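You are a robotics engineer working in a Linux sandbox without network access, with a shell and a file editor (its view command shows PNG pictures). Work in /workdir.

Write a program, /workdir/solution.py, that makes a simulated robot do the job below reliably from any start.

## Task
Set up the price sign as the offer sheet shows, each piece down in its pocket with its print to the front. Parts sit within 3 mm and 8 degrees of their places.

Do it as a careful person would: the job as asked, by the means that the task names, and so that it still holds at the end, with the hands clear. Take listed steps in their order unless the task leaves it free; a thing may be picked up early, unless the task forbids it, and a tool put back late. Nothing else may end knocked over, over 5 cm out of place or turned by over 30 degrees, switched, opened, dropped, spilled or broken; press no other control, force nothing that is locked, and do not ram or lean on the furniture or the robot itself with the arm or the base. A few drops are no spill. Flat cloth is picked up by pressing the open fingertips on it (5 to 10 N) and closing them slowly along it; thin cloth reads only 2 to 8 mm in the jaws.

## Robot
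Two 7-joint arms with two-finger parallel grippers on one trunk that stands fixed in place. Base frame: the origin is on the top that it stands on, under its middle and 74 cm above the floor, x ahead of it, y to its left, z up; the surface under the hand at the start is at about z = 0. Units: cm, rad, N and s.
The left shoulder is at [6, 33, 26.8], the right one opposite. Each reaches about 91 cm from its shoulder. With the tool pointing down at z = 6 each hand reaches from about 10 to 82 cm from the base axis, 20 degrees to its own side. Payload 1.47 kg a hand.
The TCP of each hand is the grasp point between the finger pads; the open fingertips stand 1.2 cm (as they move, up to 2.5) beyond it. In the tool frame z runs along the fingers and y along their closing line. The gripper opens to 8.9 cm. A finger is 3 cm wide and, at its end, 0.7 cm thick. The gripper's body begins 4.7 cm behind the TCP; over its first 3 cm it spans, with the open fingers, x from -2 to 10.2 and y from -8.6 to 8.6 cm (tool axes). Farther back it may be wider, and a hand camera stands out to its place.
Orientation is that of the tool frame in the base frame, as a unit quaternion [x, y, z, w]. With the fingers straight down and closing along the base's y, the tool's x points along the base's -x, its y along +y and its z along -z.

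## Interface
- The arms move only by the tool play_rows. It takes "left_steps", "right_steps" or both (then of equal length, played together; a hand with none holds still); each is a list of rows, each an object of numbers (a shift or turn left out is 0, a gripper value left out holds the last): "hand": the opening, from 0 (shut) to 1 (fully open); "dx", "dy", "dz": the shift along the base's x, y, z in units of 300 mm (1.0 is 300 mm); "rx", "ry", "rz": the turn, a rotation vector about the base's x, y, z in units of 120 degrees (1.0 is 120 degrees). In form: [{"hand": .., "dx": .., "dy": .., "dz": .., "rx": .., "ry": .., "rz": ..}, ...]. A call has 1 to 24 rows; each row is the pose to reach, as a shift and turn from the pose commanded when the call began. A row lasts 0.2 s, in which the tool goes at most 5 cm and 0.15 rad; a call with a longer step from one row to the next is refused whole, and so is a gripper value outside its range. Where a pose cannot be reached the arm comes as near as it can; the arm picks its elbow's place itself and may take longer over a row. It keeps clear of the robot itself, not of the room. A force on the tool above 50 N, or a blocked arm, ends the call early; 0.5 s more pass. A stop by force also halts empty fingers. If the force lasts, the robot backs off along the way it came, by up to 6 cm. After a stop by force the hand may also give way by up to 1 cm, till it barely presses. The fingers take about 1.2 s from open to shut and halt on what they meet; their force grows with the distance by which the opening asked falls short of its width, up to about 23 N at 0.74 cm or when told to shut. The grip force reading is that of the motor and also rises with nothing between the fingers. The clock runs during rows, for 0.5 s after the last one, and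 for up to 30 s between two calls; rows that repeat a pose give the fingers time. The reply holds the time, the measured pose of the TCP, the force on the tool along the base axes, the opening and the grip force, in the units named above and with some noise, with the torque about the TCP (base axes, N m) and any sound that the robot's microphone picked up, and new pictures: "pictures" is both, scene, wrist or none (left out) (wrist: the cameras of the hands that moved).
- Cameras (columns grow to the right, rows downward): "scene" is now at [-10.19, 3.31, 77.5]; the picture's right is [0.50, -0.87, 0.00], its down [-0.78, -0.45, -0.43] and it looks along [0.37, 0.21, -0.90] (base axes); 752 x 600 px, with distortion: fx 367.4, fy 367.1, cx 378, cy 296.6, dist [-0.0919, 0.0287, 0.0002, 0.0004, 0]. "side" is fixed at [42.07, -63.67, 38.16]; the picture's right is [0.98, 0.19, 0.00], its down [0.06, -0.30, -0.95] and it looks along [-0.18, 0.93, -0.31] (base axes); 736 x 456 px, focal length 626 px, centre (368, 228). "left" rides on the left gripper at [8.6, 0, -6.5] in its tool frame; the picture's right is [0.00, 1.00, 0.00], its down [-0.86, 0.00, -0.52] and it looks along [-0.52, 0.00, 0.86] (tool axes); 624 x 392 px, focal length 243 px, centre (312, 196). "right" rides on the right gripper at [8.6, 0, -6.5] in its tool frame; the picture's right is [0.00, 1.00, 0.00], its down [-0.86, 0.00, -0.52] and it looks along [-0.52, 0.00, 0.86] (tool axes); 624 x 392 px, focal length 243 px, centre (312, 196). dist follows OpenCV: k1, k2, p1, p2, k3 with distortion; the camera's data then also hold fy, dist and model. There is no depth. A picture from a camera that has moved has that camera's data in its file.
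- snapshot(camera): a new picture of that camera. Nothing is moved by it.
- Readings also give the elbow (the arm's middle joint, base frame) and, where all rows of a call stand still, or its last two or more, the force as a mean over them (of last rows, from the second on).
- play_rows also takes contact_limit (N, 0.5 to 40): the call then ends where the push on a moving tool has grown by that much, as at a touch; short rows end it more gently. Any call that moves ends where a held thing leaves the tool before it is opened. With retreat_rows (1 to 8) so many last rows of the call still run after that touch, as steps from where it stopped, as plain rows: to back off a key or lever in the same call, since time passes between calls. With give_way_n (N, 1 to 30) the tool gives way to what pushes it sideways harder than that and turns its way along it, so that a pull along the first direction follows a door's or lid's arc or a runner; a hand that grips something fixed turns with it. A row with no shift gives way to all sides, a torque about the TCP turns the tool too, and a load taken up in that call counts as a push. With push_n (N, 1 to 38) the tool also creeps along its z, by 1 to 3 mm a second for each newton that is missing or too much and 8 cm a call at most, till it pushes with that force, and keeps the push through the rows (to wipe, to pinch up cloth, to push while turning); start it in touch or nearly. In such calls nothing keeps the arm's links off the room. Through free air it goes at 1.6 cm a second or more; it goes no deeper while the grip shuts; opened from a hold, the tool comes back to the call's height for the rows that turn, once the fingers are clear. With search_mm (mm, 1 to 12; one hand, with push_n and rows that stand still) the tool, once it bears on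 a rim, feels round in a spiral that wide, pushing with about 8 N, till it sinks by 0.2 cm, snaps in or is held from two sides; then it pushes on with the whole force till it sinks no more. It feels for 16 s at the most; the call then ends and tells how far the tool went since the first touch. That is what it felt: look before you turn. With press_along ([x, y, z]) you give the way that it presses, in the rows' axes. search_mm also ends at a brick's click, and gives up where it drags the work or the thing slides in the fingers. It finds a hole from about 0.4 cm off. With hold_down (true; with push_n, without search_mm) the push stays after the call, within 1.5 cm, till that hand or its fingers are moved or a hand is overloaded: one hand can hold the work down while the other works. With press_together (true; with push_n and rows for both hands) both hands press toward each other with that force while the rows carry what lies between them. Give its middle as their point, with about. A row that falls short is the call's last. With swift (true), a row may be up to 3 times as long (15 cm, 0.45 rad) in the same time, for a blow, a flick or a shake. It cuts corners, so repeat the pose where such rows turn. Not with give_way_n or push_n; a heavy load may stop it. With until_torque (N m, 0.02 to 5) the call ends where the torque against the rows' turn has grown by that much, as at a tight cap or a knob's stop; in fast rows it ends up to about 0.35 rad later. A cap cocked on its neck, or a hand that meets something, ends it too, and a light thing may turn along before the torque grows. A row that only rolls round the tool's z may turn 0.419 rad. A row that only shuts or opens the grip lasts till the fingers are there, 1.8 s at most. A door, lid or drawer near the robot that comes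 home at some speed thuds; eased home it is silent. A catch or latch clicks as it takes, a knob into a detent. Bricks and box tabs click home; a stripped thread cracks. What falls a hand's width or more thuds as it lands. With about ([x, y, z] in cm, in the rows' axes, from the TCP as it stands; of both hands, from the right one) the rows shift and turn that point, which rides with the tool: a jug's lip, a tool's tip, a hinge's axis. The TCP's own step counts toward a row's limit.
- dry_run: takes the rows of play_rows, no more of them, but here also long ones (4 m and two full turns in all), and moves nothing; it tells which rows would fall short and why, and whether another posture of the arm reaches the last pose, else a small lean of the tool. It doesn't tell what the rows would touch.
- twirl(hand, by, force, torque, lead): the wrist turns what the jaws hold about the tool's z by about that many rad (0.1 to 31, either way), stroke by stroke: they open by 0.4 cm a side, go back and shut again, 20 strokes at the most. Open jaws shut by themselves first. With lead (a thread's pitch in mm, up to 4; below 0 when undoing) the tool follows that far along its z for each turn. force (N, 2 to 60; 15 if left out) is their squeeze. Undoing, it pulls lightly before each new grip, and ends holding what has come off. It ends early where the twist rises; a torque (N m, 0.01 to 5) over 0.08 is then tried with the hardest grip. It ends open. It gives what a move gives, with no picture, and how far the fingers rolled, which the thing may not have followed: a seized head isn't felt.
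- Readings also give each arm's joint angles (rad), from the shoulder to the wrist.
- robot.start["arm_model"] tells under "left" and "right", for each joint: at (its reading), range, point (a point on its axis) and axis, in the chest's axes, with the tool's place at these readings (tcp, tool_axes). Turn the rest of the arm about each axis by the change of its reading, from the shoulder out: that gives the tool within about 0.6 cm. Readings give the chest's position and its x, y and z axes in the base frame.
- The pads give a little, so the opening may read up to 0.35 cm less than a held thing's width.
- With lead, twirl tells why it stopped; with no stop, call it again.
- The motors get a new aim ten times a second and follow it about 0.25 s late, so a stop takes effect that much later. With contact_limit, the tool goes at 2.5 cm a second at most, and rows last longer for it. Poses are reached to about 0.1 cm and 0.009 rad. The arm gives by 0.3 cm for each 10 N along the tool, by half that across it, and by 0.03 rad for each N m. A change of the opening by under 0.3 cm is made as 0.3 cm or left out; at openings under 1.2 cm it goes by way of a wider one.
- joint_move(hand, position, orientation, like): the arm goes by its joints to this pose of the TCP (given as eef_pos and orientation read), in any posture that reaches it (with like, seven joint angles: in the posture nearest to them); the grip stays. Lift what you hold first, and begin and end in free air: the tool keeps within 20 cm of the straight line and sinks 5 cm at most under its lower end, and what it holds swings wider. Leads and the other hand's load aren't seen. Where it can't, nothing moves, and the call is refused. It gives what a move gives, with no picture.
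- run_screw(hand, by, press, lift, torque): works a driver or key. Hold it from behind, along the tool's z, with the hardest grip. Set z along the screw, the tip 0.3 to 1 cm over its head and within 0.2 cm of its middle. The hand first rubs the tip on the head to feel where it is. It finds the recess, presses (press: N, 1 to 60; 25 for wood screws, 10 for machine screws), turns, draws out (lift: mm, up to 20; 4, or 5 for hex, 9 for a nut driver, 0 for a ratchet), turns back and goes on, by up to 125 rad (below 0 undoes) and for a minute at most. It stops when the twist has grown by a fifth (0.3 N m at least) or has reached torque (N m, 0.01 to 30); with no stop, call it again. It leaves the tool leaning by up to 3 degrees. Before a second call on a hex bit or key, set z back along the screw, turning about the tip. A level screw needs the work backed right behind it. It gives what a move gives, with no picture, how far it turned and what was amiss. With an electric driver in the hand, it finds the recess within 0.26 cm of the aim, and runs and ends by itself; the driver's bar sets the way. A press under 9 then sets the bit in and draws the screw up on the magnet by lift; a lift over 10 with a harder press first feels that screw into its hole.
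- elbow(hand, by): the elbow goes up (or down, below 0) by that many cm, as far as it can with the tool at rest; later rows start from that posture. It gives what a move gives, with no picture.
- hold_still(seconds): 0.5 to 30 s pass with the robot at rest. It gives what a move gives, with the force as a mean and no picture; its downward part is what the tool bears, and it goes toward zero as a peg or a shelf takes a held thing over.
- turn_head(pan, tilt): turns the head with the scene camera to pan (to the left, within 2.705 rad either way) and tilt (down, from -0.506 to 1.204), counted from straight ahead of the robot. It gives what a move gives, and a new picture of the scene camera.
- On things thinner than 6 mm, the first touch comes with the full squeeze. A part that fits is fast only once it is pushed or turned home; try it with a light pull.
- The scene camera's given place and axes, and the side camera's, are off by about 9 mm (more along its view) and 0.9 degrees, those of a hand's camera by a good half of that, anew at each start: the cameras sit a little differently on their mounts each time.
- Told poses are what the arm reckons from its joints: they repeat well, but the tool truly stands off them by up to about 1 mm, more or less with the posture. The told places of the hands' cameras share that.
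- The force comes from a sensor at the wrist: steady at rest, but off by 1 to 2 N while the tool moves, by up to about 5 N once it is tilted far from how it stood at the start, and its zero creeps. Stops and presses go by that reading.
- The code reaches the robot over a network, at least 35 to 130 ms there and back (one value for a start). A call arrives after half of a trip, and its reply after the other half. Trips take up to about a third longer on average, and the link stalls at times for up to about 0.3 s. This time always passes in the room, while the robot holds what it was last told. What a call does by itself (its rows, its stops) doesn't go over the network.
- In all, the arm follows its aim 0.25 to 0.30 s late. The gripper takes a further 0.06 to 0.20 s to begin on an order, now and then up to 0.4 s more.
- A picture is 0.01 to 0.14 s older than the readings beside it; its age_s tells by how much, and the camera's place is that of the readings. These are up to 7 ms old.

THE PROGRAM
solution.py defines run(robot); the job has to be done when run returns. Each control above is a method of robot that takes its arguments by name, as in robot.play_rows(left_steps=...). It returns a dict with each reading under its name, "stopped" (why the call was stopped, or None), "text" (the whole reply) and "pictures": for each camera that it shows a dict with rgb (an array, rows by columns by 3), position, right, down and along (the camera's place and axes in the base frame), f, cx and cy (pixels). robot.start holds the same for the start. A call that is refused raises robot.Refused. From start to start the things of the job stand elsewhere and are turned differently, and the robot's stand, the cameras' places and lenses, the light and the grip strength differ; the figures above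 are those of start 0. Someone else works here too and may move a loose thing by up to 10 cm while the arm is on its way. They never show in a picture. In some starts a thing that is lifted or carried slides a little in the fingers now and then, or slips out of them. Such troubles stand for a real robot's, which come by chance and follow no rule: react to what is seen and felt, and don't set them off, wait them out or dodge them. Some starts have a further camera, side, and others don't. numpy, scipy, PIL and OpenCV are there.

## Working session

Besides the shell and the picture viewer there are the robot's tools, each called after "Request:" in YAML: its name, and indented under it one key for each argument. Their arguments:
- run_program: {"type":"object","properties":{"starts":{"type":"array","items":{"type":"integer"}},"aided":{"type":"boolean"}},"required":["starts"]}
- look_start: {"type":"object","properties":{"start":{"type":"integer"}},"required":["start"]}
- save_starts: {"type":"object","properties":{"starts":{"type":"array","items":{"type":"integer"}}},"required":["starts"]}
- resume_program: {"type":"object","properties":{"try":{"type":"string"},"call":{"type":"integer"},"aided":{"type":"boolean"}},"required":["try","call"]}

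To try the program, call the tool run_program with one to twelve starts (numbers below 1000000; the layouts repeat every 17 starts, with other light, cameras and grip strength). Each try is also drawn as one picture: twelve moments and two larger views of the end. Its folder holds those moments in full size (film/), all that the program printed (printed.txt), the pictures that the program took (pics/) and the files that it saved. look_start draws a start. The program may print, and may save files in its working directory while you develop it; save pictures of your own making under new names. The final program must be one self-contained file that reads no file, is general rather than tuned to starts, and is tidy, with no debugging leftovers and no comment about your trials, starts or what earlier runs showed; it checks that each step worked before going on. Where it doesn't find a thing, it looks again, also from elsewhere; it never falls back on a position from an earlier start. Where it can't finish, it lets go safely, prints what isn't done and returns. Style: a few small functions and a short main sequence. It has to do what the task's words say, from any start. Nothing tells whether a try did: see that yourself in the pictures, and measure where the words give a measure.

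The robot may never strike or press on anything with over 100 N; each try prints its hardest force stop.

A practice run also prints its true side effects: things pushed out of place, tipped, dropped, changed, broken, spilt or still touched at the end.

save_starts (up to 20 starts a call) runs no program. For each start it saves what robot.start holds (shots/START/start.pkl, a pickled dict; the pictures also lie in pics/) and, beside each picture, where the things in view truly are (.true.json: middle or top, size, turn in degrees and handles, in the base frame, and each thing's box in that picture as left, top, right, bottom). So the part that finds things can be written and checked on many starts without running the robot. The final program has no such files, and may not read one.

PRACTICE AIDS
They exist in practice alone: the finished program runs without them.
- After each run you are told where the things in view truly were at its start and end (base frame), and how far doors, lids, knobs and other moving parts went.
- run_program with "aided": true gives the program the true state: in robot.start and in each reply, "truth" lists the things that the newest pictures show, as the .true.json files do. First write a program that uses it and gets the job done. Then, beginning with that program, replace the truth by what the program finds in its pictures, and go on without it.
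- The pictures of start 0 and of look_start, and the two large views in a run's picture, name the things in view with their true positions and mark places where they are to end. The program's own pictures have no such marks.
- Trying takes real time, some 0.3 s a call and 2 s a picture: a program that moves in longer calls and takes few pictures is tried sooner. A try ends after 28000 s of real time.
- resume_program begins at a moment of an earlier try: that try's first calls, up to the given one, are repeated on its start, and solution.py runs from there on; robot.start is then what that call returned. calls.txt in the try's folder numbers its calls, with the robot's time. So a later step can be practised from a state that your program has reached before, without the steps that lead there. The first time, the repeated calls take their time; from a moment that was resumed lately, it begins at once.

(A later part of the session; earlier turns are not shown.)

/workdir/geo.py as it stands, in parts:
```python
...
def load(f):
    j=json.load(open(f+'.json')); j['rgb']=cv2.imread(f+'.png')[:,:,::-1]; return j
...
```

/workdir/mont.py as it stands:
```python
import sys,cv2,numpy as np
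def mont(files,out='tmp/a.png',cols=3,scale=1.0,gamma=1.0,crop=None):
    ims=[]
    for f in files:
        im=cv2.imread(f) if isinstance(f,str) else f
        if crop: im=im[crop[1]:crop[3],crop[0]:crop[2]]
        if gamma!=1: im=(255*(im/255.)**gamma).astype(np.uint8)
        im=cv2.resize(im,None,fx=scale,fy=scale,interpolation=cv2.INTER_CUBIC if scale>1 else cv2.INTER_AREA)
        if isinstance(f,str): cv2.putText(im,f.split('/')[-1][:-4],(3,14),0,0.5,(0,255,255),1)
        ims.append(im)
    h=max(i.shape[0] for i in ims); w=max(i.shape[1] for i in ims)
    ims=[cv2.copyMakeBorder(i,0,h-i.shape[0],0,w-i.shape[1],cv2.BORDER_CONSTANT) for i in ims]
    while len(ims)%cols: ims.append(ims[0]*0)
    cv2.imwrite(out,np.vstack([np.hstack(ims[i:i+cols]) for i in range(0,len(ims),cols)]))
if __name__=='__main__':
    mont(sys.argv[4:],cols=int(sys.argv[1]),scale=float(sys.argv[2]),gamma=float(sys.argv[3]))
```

Request:
run_program:
  starts: [1,2,3,4,5,6,7,8]
  aided: true

```text
start 1: the program ran to its end; ended at 351 s after 232 calls; force stops 0; side effects: none; picture: runs/007_start1/film.png
truly, at the start (base frame, cm): offer header middle [46.6, 34.9, 2.4], turned 97.0 degrees; cola plate middle [29.7, 37.2, 2.4], turned -125.0 degrees; number two block middle [46.8, 12.5, 2.4], turned 73.0 degrees; number eight block middle [1.9, -17.3, 2.4], turned -165.0 degrees; number zero block middle [21.1, 3.8, 2.4], turned -28.0 degrees; juice plate middle [11.3, 21.2, 2.4], turned -31.0 degrees; number four block middle [21.5, -3.6, 2.4], turned 19.0 degrees; number seven block middle [7.5, -18.2, 2.4], turned -83.0 degrees; number five block middle [35.6, -13.3, 2.4], turned 60.0 degrees; water plate middle [32.5, 26.5, 2.4], turned -85.0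 degrees; offer sheet middle [67.4, 7.2, 13.3], turned -97.0 degrees; price sign stand middle [32.0, 5.3, 5.5], turned -90.0 degrees; tea plate middle [23.2, 40.5, 2.4], turned -83.0 degrees; number one block middle [31.2, -29.5, 2.4], turned -93.0 degrees; number three block middle [23.0, -22.0, 2.4], turned -90.0 degrees
truly, at the end (base frame, cm): offer header middle [37.0, 5.3, 12.4], turned -90.0 degrees; cola plate middle [32.0, 12.4, 8.2], turned -90.0 degrees; number two block middle [32.0, 5.0, 8.2], turned -90.0 degrees; number eight block middle [1.9, -17.2, 2.4], turned -165.0 degrees; number zero block middle [32.0, -4.4, 8.2], turned -90.0 degrees; juice plate middle [11.2, 21.3, 2.4], turned -31.0 degrees; number four block middle [27.0, 5.0, 4.0], turned -90.0 degrees; number seven block middle [7.5, -18.2, 2.4], turned -83.0 degrees; number five block middle [27.0, -4.4, 4.0], turned -90.0 degrees; tea plate middle [23.2, 40.5, 2.4], turned -83.0 degrees; number one block middle [31.2, -29.5, 2.4], turned -93.0 degrees; water plate middle [32.5, 26.5, 2.4], turned -85.0 degrees; number three block middle [23.0, -22.0, 2.4], turned -90.0 degrees

start 2: the program ran to its end; ended at 319 s after 228 calls; force stops 0; side effects: none; picture: runs/007_start2/film.png
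truly, at the start (base frame, cm): offer header middle [34.3, 15.5, 2.4], turned -20.0 degrees; cola plate middle [61.7, 1.8, 2.4], turned -157.0 degrees; number two block middle [47.0, -17.9, 2.4], turned -152.0 degrees; number eight block middle [47.9, -40.6, 2.4], turned -82.0 degrees; number zero block middle [17.3, -23.4, 2.4], turned 35.0 degrees; juice plate middle [5.5, -10.1, 2.4], turned 51.0 degrees; number four block middle [19.8, -38.4, 2.4], turned 7.0 degrees; number seven block middle [41.4, -55.9, 2.4], turned -165.0 degrees; number five block middle [22.2, -12.3, 2.4], turned -71.0 degrees; price sign stand middle [32.0, -19.7, 5.5], turned -90.0 degrees; water plate middle [32.5, 1.5, 2.4], turned -85.0 degrees; offer sheet middle [65.7, -27.2, 13.3], turned -101.0 degrees; number one block middle [31.2, -54.5, 2.4], turned -93.0 degrees; number three block middle [23.0, -47.0, 2.4], turned -90.0 degrees; tea plate middle [23.2, 15.5, 2.4], turned -83.0 degrees
truly, at the end (base frame, cm): offer header middle [37.0, -19.6, 12.4], turned -90.0 degrees; cola plate middle [32.0, -12.7, 8.2], turned -90.0 degrees; number two block middle [32.0, -20.0, 8.2], turned -90.0 degrees; number eight block middle [32.0, -25.2, 8.2], turned -90.0 degrees; number zero block middle [17.3, -23.5, 2.4], turned 35.0 degrees; juice plate middle [27.0, -12.7, 4.0], turned -90.0 degrees; number four block middle [19.9, -38.4, 2.4], turned 7.0 degrees; number seven block middle [27.1, -25.2, 4.0], turned -90.0 degrees; number five block middle [27.0, -29.4, 4.0], turned -90.0 degrees; number one block middle [31.2, -54.5, 2.4], turned -93.0 degrees; number three block middle [23.0, -47.0, 2.4], turned -90.0 degrees; price sign stand middle [32.0, -19.7, 5.5], turned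 -90.0 degrees

start 3: the program ran to its end; ended at 321 s after 229 calls; force stops 0; side effects: none; picture: runs/007_start3/film.png
truly, at the start (base frame, cm): offer header middle [39.2, 31.2, 2.4], turned -24.0 degrees; cola plate middle [5.6, 9.2, 2.4], turned 12.0 degrees; number two block middle [27.5, -38.4, 2.4], turned -18.0 degrees; number eight block middle [45.0, -27.6, 2.4], turned 43.0 degrees; number zero block middle [46.5, -6.2, 2.4], turned 173.0 degrees; juice plate middle [38.7, 17.5, 2.4], turned 124.0 degrees; number four block middle [25.4, -13.2, 2.4], turned -168.0 degrees; number seven block middle [11.3, -21.2, 2.4], turned 96.0 degrees; number five block middle [12.1, -4.3, 2.4], turned -71.0 degrees; offer sheet middle [62.6, 8.6, 13.3], turned -92.0 degrees; price sign stand middle [27.0, 5.3, 5.5], turned -90.0 degrees; water plate middle [27.5, 26.5, 2.4], turned -85.0 degrees; number one block middle [26.2, -29.5, 2.4], turned -93.0 degrees; number three block middle [18.0, -22.0, 2.4], turned -90.0 degrees; tea plate middle [18.2, 40.5, 2.4], turned -83.0 degrees
truly, at the end (base frame, cm): offer header middle [32.0, 5.3, 12.4], turned -90.0 degrees; cola plate middle [27.0, 12.3, 8.2], turned -90.0 degrees; number two block middle [27.0, 5.0, 8.2], turned -90.0 degrees; number eight block middle [27.0, -0.2, 8.2], turned -90.0 degrees; number zero block middle [27.0, -4.4, 8.2], turned -90.0 degrees; juice plate middle [22.0, 12.3, 4.0], turned -90.0 degrees; number four block middle [22.0, 5.0, 4.0], turned -90.0 degrees; number seven block middle [11.3, -21.1, 2.4], turned 96.0 degrees; number five block middle [22.0, -4.4, 4.0], turned -90.0 degrees; tea plate middle [18.2, 40.5, 2.4], turned -83.0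 degrees; number one block middle [26.2, -29.5, 2.4], turned -93.0 degrees; water plate middle [27.5, 26.5, 2.4], turned -85.0 degrees; number three block middle [18.0, -22.0, 2.4], turned -90.0 degrees

start 4: the program ran to its end; ended at 328 s after 239 calls; force stops 0; side effects: none; picture: runs/007_start4/film.png
truly, at the start (base frame, cm): offer header middle [45.8, 22.6, 2.4], turned 43.0 degrees; cola plate middle [48.0, 1.9, 2.4], turned 80.0 degrees; number two block middle [41.0, -15.6, 2.4], turned 48.0 degrees; number eight block middle [8.4, -18.2, 2.4], turned 73.0 degrees; number zero block middle [40.1, -30.6, 2.4], turned -33.0 degrees; juice plate middle [33.6, 35.7, 2.4], turned -33.0 degrees; number four block middle [35.3, -16.4, 2.4], turned -73.0 degrees; number seven block middle [8.9, -11.8, 2.4], turned -23.0 degrees; number five block middle [18.3, -12.6, 2.4], turned 80.0 degrees; number one block middle [31.2, -34.5, 2.4], turned -93.0 degrees; number three block middle [23.0, -27.0, 2.4], turned -90.0 degrees; price sign stand middle [32.0, 0.3, 5.5], turned -90.0 degrees; water plate middle [32.5, 21.5, 2.4], turned -85.0 degrees; offer sheet middle [67.1, 6.8, 13.3], turned -87.0 degrees
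truly, at the end (base frame, cm): offer header middle [37.0, 0.3, 12.4], turned -90.0 degrees; cola plate middle [32.0, 7.4, 8.2], turned -90.0 degrees; number two block middle [32.0, 0.0, 8.2], turned -90.0 degrees; number eight block middle [8.3, -18.3, 2.4], turned 73.0 degrees; number zero block middle [32.0, -9.4, 8.2], turned -90.0 degrees; juice plate middle [27.0, 7.3, 4.0], turned -90.0 degrees; number four block middle [27.0, 0.0, 4.0], turned -90.0 degrees; number seven block middle [27.0, -5.2, 4.0], turned -90.0 degrees; number five block middle [27.0, -9.4, 4.0], turned -90.0 degrees; tea plate middle [23.2, 35.5, 2.4], turned -83.0 degrees; number one block middle [31.2, -34.5, 2.4], turned -93.0 degrees; number three block middle [23.0, -27.0, 2.4], turned -90.0 degrees; water plate middle [32.5, 21.5, 2.4], turned -85.0 degrees

start 5: the program ran to its end; ended at 310 s after 202 calls; force stops 0; side effects: none; picture: runs/007_start5/film.png
truly, at the start (base frame, cm): offer header middle [43.8, 32.5, 2.4], turned -178.0 degrees; cola plate middle [49.1, 23.8, 2.4], turned -60.0 degrees; number two block middle [20.2, -7.6, 2.4], turned -122.0 degrees; number eight block middle [14.3, -11.4, 2.4], turned 9.0 degrees; number zero block middle [40.4, -32.1, 2.4], turned -107.0 degrees; juice plate middle [37.9, 37.1, 2.4], turned 17.0 degrees; number four block middle [43.3, -5.5, 2.4], turned 81.0 degrees; number seven block middle [45.1, 2.4, 2.4], turned 106.0 degrees; number five block middle [15.4, -17.9, 2.4], turned 117.0 degrees; price sign stand middle [32.0, 5.3, 5.5], turned -90.0 degrees; water plate middle [32.5, 26.5, 2.4], turned -85.0 degrees; number one block middle [31.2, -29.5, 2.4], turned -93.0 degrees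; offer sheet middle [65.6, 0.6, 13.3], turned -88.0 degrees; number three block middle [23.0, -22.0, 2.4], turned -90.0 degrees; tea plate middle [23.2, 40.5, 2.4], turned -83.0 degrees
truly, at the end (base frame, cm): offer header middle [45.0, 22.9, 0.7], turned -171.0 degrees; cola plate middle [32.0, 12.3, 8.2], turned -90.0 degrees; number two block middle [32.0, 5.1, 8.2], turned -90.0 degrees; number eight block middle [32.0, -0.2, 8.2], turned -90.0 degrees; number zero block middle [32.0, -4.4, 8.2], turned -90.0 degrees; juice plate middle [27.0, 12.3, 4.0], turned -90.0 degrees; number four block middle [43.3, -5.5, 2.4], turned 81.0 degrees; number seven block middle [27.0, -0.2, 4.0], turned -90.0 degrees; number five block middle [15.4, -18.0, 2.4], turned 117.0 degrees; tea plate middle [23.2, 40.5, 2.4], turned -83.0 degrees; number one block middle [31.2, -29.5, 2.4], turned -93.0 degrees; water plate middle [32.5, 26.5, 2.4], turned -85.0 degrees; number three block middle [23.0, -22.0, 2.4], turned -90.0 degrees

start 6: the program ran to its end; ended at 284 s after 210 calls; force stops 0; side effects: none; picture: runs/007_start6/film.png
truly, at the start (base frame, cm): offer header middle [42.4, 11.5, 2.4], turned -83.0 degrees; cola plate middle [42.9, 40.9, 2.4], turned 129.0 degrees; number two block middle [45.4, -3.6, 2.4], turned -2.0 degrees; number eight block middle [20.8, -8.9, 2.4], turned -104.0 degrees; number zero block middle [2.9, -12.2, 2.4], turned -170.0 degrees; juice plate middle [35.0, 54.5, 2.4], turned 15.0 degrees; number four block middle [44.8, -8.9, 2.4], turned -91.0 degrees; number seven block middle [54.7, -13.3, 2.4], turned 134.0 degrees; number five block middle [36.1, -33.8, 2.4], turned -69.0 degrees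; price sign stand middle [32.0, 10.3, 5.5], turned -90.0 degrees; number one block middle [31.2, -24.5, 2.4], turned -93.0 degrees; offer sheet middle [59.3, 19.3, 13.3], turned -91.0 degrees; number three block middle [23.0, -17.0, 2.4], turned -90.0 degrees; water plate middle [32.5, 31.5, 2.4], turned -85.0 degrees
truly, at the end (base frame, cm): offer header middle [42.4, 11.5, 2.4], turned -83.0 degrees; cola plate middle [42.3, 37.7, 2.4], turned 156.0 degrees; number two block middle [32.0, 10.0, 8.2], turned -90.0 degrees; number eight block middle [32.0, 4.8, 8.2], turned -91.0 degrees; number zero block middle [32.0, 0.6, 8.2], turned -90.0 degrees; juice plate middle [31.5, 55.6, 0.7], turned -11.0 degrees; number four block middle [27.0, 10.0, 4.0], turned -90.0 degrees; number seven block middle [27.0, 4.8, 4.0], turned -90.0 degrees; number five block middle [27.0, 0.6, 4.0], turned -90.0 degrees; tea plate middle [23.2, 45.5, 2.4], turned -83.0 degrees; water plate middle [32.5, 31.5, 2.4], turned -85.0 degrees; number one block middle [31.2, -24.5, 2.4], turned -93.0 degrees

start 7: the program ran to its end; ended at 331 s after 232 calls; force stops 0; side effects: none; picture: runs/007_start7/film.png
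truly, at the start (base frame, cm): offer header middle [43.4, 32.5, 2.4], turned -110.0 degrees; cola plate middle [45.6, 11.1, 2.4], turned 128.0 degrees; number two block middle [19.2, 8.5, 2.4], turned 146.0 degrees; number eight block middle [40.0, -22.1, 2.4], turned 55.0 degrees; number zero block middle [39.1, -37.0, 2.4], turned -147.0 degrees; juice plate middle [17.6, -10.1, 2.4], turned -158.0 degrees; number four block middle [5.1, -17.6, 2.4], turned 155.0 degrees; number seven block middle [47.9, -12.6, 2.4], turned -64.0 degrees; number five block middle [42.6, -13.6, 2.4], turned 34.0 degrees; water plate middle [32.5, 21.5, 2.4], turned -85.0 degrees; price sign stand middle [32.0, 0.3, 5.5], turned -90.0 degrees; number one block middle [31.2, -34.5, 2.4], turned -93.0 degrees; offer sheet middle [63.6, -3.0, 13.3], turned -83.0 degrees; number three block middle [23.0, -27.0, 2.4], turned -90.0 degrees; tea plate middle [23.2, 35.5, 2.4], turned -83.0 degrees
truly, at the end (base frame, cm): offer header middle [37.0, 0.3, 12.4], turned -90.0 degrees; cola plate middle [32.0, 7.4, 8.2], turned -90.0 degrees; number two block middle [32.0, 0.0, 8.2], turned -90.0 degrees; number eight block middle [32.0, -5.2, 8.2], turned -90.0 degrees; number zero block middle [32.0, -9.4, 8.2], turned -90.0 degrees; juice plate middle [27.0, 7.3, 4.0], turned -90.0 degrees; number four block middle [5.2, -17.6, 2.4], turned 155.0 degrees; number seven block middle [27.0, -5.2, 4.0], turned -90.0 degrees; number five block middle [27.0, -9.4, 4.0], turned -90.0 degrees; tea plate middle [23.2, 35.5, 2.4], turned -83.0 degrees; number one block middle [31.2, -34.5, 2.4], turned -93.0 degrees; number three block middle [23.0, -27.0, 2.4], turned -90.0 degrees; water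 plate middle [32.5, 21.5, 2.4], turned -85.0 degrees

start 8: the program ran to its end; ended at 334 s after 232 calls; force stops 0; side effects: none; picture: runs/007_start8/film.png
truly, at the start (base frame, cm): offer header middle [50.3, 0.9, 2.4], turned 68.0 degrees; cola plate middle [39.4, 1.3, 2.4], turned 53.0 degrees; number two block middle [10.3, -56.6, 2.4], turned -63.0 degrees; number eight block middle [44.2, -30.8, 2.4], turned 118.0 degrees; number zero block middle [20.8, -17.9, 2.4], turned 57.0 degrees; juice plate middle [8.7, -12.9, 2.4], turned -143.0 degrees; number four block middle [49.8, -27.4, 2.4], turned -10.0 degrees; number seven block middle [41.1, -42.4, 2.4], turned 94.0 degrees; number five block middle [22.4, -36.3, 2.4], turned -4.0 degrees; water plate middle [32.5, 1.5, 2.4], turned -85.0 degrees; price sign stand middle [32.0, -19.7, 5.5], turned -90.0 degrees; number one block middle [31.2, -54.5, 2.4], turned -93.0 degrees; number three block middle [23.0, -47.0, 2.4], turned -90.0 degrees; offer sheet middle [67.9, -11.9, 13.3], turned -89.0 degrees; tea plate middle [23.2, 15.5, 2.4], turned -83.0 degrees
truly, at the end (base frame, cm): offer header middle [37.0, -19.7, 12.4], turned -90.0 degrees; cola plate middle [32.0, -12.7, 8.2], turned -90.0 degrees; number two block middle [32.0, -19.9, 8.2], turned -90.0 degrees; number eight block middle [32.1, -25.2, 8.2], turned -90.0 degrees; number zero block middle [32.0, -29.4, 8.2], turned -90.0 degrees; juice plate middle [8.6, -12.9, 2.4], turned -143.0 degrees; number four block middle [27.1, -19.9, 4.0], turned -90.0 degrees; number seven block middle [27.1, -25.2, 4.0], turned -90.0 degrees; number five block middle [27.0, -29.4, 4.0], turned -91.0 degrees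; number one block middle [31.2, -54.5, 2.4], turned -93.0 degrees; number three block middle [23.0, -47.0, 2.4], turned -90.0 degrees; price sign stand middle [32.0, -19.7, 5.5], turned -90.0 degrees
```

```bash
cd /workdir; for d in runs/0*_start[1-8]; do [ -f $d/out.txt ] && echo "== $d" && grep -v "^   placed None" $d/out.txt | awk '/cost/{l=$1" "$2" "$3" "$4; next} /in hand/{s=$0; gsub(/[\[\]]/," ",s); split(s,a," "); if (a[3]*a[3]+a[4]*a[4]+a[5]*a[5]<0.03 && a[7]==0) next} {print l": "substr($0,1,190)}'; done
```

```text
== runs/007_start1
:   refused right [3.4  0.   0.   1.92 0.9 ] [ 1.47  0.29 -0.    1.81  0.    1.04  2.01]
:   refused right [3.4  0.   2.25 2.6  0.9 ] [ 1.44  0.26 -0.    1.85  0.    1.03  1.98]
:   refused right [3.4 0.  2.9 2.6 0.9] [ 1.42  0.25 -0.    1.86  0.    1.03  1.97]
:   refused right [3.4  0.17 0.   2.34 0.9 ] [ 1.42  0.24 -0.01  1.9   0.2   0.94  1.84]
:   refused right [2.6  0.   0.   1.92 0.9 ] [ 1.47  0.29 -0.    1.81  0.    1.04  2.01]
:   refused right [2.6  0.   2.25 2.6  0.9 ] [ 1.44  0.26 -0.    1.85  0.    1.03  1.98]
:   refused right [2.6 0.  2.9 2.6 0.9] [ 1.42  0.25 -0.    1.86  0.    1.03  1.97]
juice plate left cost:    via
juice plate left cost: CARRY refused
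number four block right:   refused left [2.6  0.   0.   1.12 0.9 ] [ 1.22  0.2   0.35  1.95 -0.08  1.01 -2.99]
number four block right:   refused left [3.4  0.   0.   0.72 0.9 ] [ 1.22  0.2   0.35  1.95 -0.08  1.01 -2.99]
number four block right:   refused left [2.6  0.17 0.   1.07 0.9 ] [ 1.16  0.07  0.39  2.16 -0.07  0.74 -2.99]
number seven block right:    via
number seven block right: CARRY refused
number two block left:    placed stopped in row 10 (left hand): the force on the tool changed by as much as was asked; the commanded pose now lies on the row's line, as far along as the tool got [-0.4  0.6  0.3] [
number two block left:   refused left [3.4 0.  0.  2.6 0.9] [ 1.65  0.16  0.    1.98 -0.    1.    1.91]
number two block left:   refused left [3.4 0.  0.  2.6 0.9] [ 1.65  0.16  0.    1.98 -0.    1.   -1.23]
number eight block right:    via
number eight block right: CARRY refused
== runs/007_start2
number four block right:    via
number four block right: CARRY refused
number seven block right:    placed stopped in row 10 (right hand): the force on the tool changed by as much as was asked; the commanded pose now lies on the row's line, as far along as the tool got [-0.6  0.  -0.2] 
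number eight block right:   refused left [3.4 0.  0.  2.6 0.9] [ 1.37  0.39  0.    1.67 -0.    1.08  1.98]
number eight block right:   refused left [2.6 0.  0.  2.6 0.9] [ 1.37  0.39  0.    1.67 -0.    1.08  1.98]
number zero block right:    via
number zero block right: CARRY refused
offer header left cost: refused left [ 22.  -19.7  21. ] [ 1.3   0.26  0.01  1.77 -0.11  1.09 -1.78]
offer header left cost: refused left [ 22.  -19.7  21. ] [ 0.71  0.33  0.69  1.76 -0.34  1.12 -1.62]
offer header left cost: refused left [ 22.  -19.7  21. ] [ 1.9   0.32 -0.66  1.77  0.12  1.09 -1.93]
offer header left cost: refused left [ 22.  -19.7  21. ] [ 0.76  0.32  0.62  1.76 -0.31  1.12 -1.64]
offer header left cost: refused left [ 22.  -19.7  21. ] [ 1.78  0.3  -0.53  1.77  0.06  1.08 -1.9 ]
offer header left cost: refused left [ 22.  -19.7  21. ] [ 1.3   1.05  0.07  0.49  2.98 -1.58  1.34]
offer header left cost: refused left [ 22.  -19.7  21. ] [ 1.39  1.06 -0.36  0.49 -2.92 -1.58  1.22]
== runs/007_start3
juice plate right cost:    in hand [ 0.16  0.01 -0.07] -90.0 1 w 1.39 F [-0.2  0.2 -0.7] 
number four block right:    in hand [ 0.01  0.05 -0.03] -90.0 1 w 1.39 F [-0.1  0.2 -0.3] 
number four block right:   refused left [3.4 0.  0.  2.1 0.9] [ 0.96  0.34  0.58  1.81 -0.21  1.06 -2.99]
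number four block right:   refused left [3.4  0.17 0.   2.34 0.9 ] [ 0.76  0.22  0.75  2.03 -0.22  0.78 -2.98]
number four block right:   refused left [2.6 0.  0.  2.1 0.9] [ 0.96  0.34  0.58  1.81 -0.21  1.06 -2.99]
number seven block right:    via
number seven block right: CARRY refused
number two block right:    in hand [ 0.18 -0.01 -0.07] -90.0 0 w 1.39 F [ 0.  -0.2 -0.3] 
number eight block right:    in hand [ 0.18 -0.01  0.03] -90.0 0 w 1.39 F [ 0.  -0.1 -0.3] 
== runs/007_start4
juice plate left cost:    in hand [ 0.03 -0.02  0.  ] -90.0 1 w 1.4 F [-0.1  0.1 -0.4] 
number four block right:    in hand [-0.08 -0.04 -0.05] -90.0 1 w 1.4 F [ 0.1 -0.5 -0.5] 
number seven block left:    in hand [-0.02  0.   -0.  ] -90.0 1 w 1.4 F [ 0.2  0.3 -0.2] 
number seven block left:   refused left [3.4 0.  0.  2.6 0.9] [ 1.31  0.06  0.    2.11 -0.    0.97 -0.44]
number two block left:    via
number two block left:    placed stopped in row 10 (left hand): the force on the tool changed by as much as was asked; the commanded pose now lies on the row's line, as far along as the tool got [-0.4 -2.6  3.4] [
number two block left:   refused left [3.4 0.  0.  2.6 0.9] [ 1.52  0.19  0.    1.95 -0.    1.    2.8 ]
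number two block left:   refused left [2.6 0.  0.  2.6 0.9] [ 1.52  0.19  0.    1.95 -0.    1.    2.8 ]
number two block left:   refused left [3.4  0.17 0.   2.34 0.9 ] [ 1.52  0.07 -0.02  2.15  0.09  0.76  2.71]
number eight block right:    via
number eight block right: CARRY refused
== runs/007_start5
juice plate left cost: NO PLAN number four block 0 0
number seven block right:   refused left [3.4 0.  0.  2.6 0.9] [ 1.39  0.2   0.    1.93 -0.    1.01  0.29]
number seven block right:   refused left [3.4 0.  0.  2.6 0.9] [ 1.39  0.2   0.    1.93 -0.    1.01 -2.85]
number five block right:    via
number five block right: CARRY refused
cola plate left cost:    in hand [ 0.   -0.04  0.02] -90.0 1 w 1.39 F [ 0.1 -0.3 -0.4] 
number two block right:    in hand [-0.02 -0.02 -0.44] -90.0 0 w 1.39 F [ 0.4  0.2 -0.1] 
offer header left cost: CARRY stopped (left hand): the held thing left the tool; the commanded pose is now the measured one [43.14 19.32 19.46] 293.1
offer header left cost: {'name': 'offer header', 'centre': [45.0, 22.9, 0.7], 'size': [17.0, 1.4, 4.8], 'yaw': -171.0, 'tilt': 90, 'foot_top_z': [0.0, 1.4]}
offer header left cost: NOT UPRIGHT {'name': 'offer header', 'centre': [45.0, 22.9, 0.7], 'size': [17.0, 1.4, 4.8], 'yaw': -171.0, 'tilt': 90, 'foot_top_z': [0.0, 1.4]}
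== runs/007_start6
juice plate left cost: LIFT stopped in row 5 (left hand): the held thing left the tool; the commanded pose is now the measured one t: 67.1
juice plate left cost: left_eef_pos: [34.91, 54.39, 17.86]
juice plate left cost: left_orientation: [0.991, 0.131, -0.002, -0.001]
juice plate left cost: left_force: [-0.1, -0.3, -0.8]
juice plate left cost: left_ft_torque: [0.03, 0.03, -0.01]
juice plate left cost: left_grip_width: 0.0
juice plate left cost: left_finger_force: 19.0
juice plate left cost: left_joint angles: [-0.616, -0.309, -0.019, 2.505, -0.01, 0.948, -0.365]
juice plate left cost: left_elbow: [2.7, 30.8
juice plate left cost: {'name': 'juice plate', 'centre': [31.5, 55.6, 0.7], 'size': [9.0, 1.4, 4.8], 'yaw': -11.0, 'tilt': 90, 'foot_top_z': [0.0, 1.4]}
juice plate left cost: NOT UPRIGHT {'name': 'juice plate', 'centre': [31.5, 55.6, 0.7], 'size': [9.0, 1.4, 4.8], 'yaw': -11.0, 'tilt': 90, 'foot_top_z': [0.0, 1.4]}
number seven block right:    in hand [ 0.17  0.03 -0.02] -90.0 0 w 1.41 F [-0.3  0.5 -0.9] 
cola plate left cost: CARRY stopped (left hand): the held thing left the tool; the commanded pose is now the measured one [42.45 36.14 18.23] 165.8
cola plate left cost: {'name': 'cola plate', 'centre': [42.3, 37.7, 2.4], 'size': [9.0, 1.4, 4.8], 'yaw': 156.0, 'tilt': 0, 'foot_top_z': [0.0, 4.8]}
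cola plate left cost: LIFT stopped in row 5 (left hand): the held thing left the tool; the commanded pose is now the measured one t: 186.8
cola plate left cost: left_eef_pos: [42.34, 37.76, 18.05]
cola plate left cost: left_orientation: [0.208, 0.978, 0.001, 0.001]
cola plate left cost: left_force: [0.1, 0.2, -1.1]
cola plate left cost: left_ft_torque: [-0.03, 0.01, -0.01]
cola plate left cost: left_grip_width: 0.0
cola plate left cost: left_finger_force: 19.5
cola plate left cost: left_joint angles: [-0.171, -0.291, 0.04, 2.484, 0.014, 0.948, 2.58]
cola plate left cost: left_elbow: [2.69, 32.19, 56
cola plate left cost: {'name': 'cola plate', 'centre': [42.3, 37.7, 2.4], 'size': [9.0, 1.4, 4.8], 'yaw': 156.0, 'tilt': 0, 'foot_top_z': [0.0, 4.8]}
number two block right:    in hand [ 0.16  0.04 -0.02] -90.0 1 w 1.41 F [-0.2  0.5 -0.9] 
number eight block right:   refused left [3.4  0.   0.   0.86 0.9 ] [ 0.84  0.    0.8   2.18 -0.    0.96  1.81]
number zero block left: NO PLAN offer header 0 0
== runs/007_start7
juice plate left cost:   refused left [3.4 0.  0.  2.6 0.9] [ 1.59  0.17  0.    1.98 -0.    1.    1.15]
juice plate left cost:   refused left [3.4 0.  0.  2.6 0.9] [ 1.59  0.17  0.    1.98 -0.    1.   -1.99]
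juice plate left cost:   refused left [2.6 0.  0.  2.6 0.9] [ 1.59  0.17  0.    1.98 -0.    1.    1.15]
juice plate left cost:   refused left [2.6 0.  0.  2.6 0.9] [ 1.59  0.17  0.    1.98 -0.    1.   -1.99]
number four block right:    via
number four block right: CARRY refused
number seven block right:    in hand [0.04 0.   0.03] -90.0 1 w 1.4 F [0.2 0.  0.3] 
number five block left:    in hand [ 0.21 -0.08  0.02] -90.0 0 w 1.4 F [-0.3 -0.5  0. ] 
== runs/007_start8
juice plate left cost:    via
juice plate left cost: CARRY refused
number seven block right:   no descent left [ 3.4  -0.17  0.    2.34  0.76] [ 1.22  1.05  0.53  0.66 -0.63  1.49  1.48]
number five block right:    in hand [0.05 0.01 0.  ] -90.0 1 w 1.4 F [ 0.3  0.6 -0.3] 
number zero block left:    placed stopped in row 10 (left hand): the force on the tool changed by as much as was asked; the commanded pose now lies on the row's line, as far along as the tool got [-0.2  0.1 -0.3] [
offer header left cost: refused left [ 22.  -19.7  21. ] [ 1.3   0.26  0.01  1.77 -0.11  1.09 -1.78]
offer header left cost: refused left [ 22.  -19.7  21. ] [ 0.71  0.33  0.69  1.76 -0.34  1.13 -1.62]
offer header left cost: refused left [ 22.  -19.7  21. ] [ 1.9   0.32 -0.66  1.77  0.12  1.09 -1.93]
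offer header left cost: refused left [ 22.  -19.7  21. ] [ 0.76  0.32  0.62  1.76 -0.31  1.12 -1.64]
offer header left cost: refused left [ 22.  -19.7  21. ] [ 1.78  0.3  -0.53  1.77  0.06  1.08 -1.9 ]
offer header left cost: refused left [ 22.  -19.7  21. ] [ 1.3   1.05  0.07  0.49  2.98 -1.58  1.34]
offer header left cost: refused left [ 22.  -19.7  21. ] [ 1.39  1.06 -0.36  0.49 -2.92 -1.58  1.22]
```

```bash
cd /workdir
cat > dev.py <<'EOF'
import pickle,glob,cv2,numpy as np
from mont import mont
np.set_printoptions(suppress=True,linewidth=200,precision=3)
def loadlog(d):
    L=pickle.load(open(d+'/log.pkl','rb'))
    for e in L['log']: e['pic']['rgb']=cv2.imdecode(e['pic']['rgb'],1)[:,:,::-1].copy()
    return L
RUNS=['runs/006_start0']+sorted(glob.glob('runs/007_start*'))
EOF
python3 -c "
from dev import *
L=loadlog(RUNS[8])['log']
ims=[e['pic']['rgb'][:,:,::-1].copy() for e in L if e['tag']=='survey']
L=loadlog(RUNS[7])['log']
ims+=[e['pic']['rgb'][:,:,::-1].copy() for e in L if e['tag'] in('hover juice plate','held juice plate','held number two block','held offer header','final')]
mont(ims,cols=3)
"
```

```text
(no output)
```

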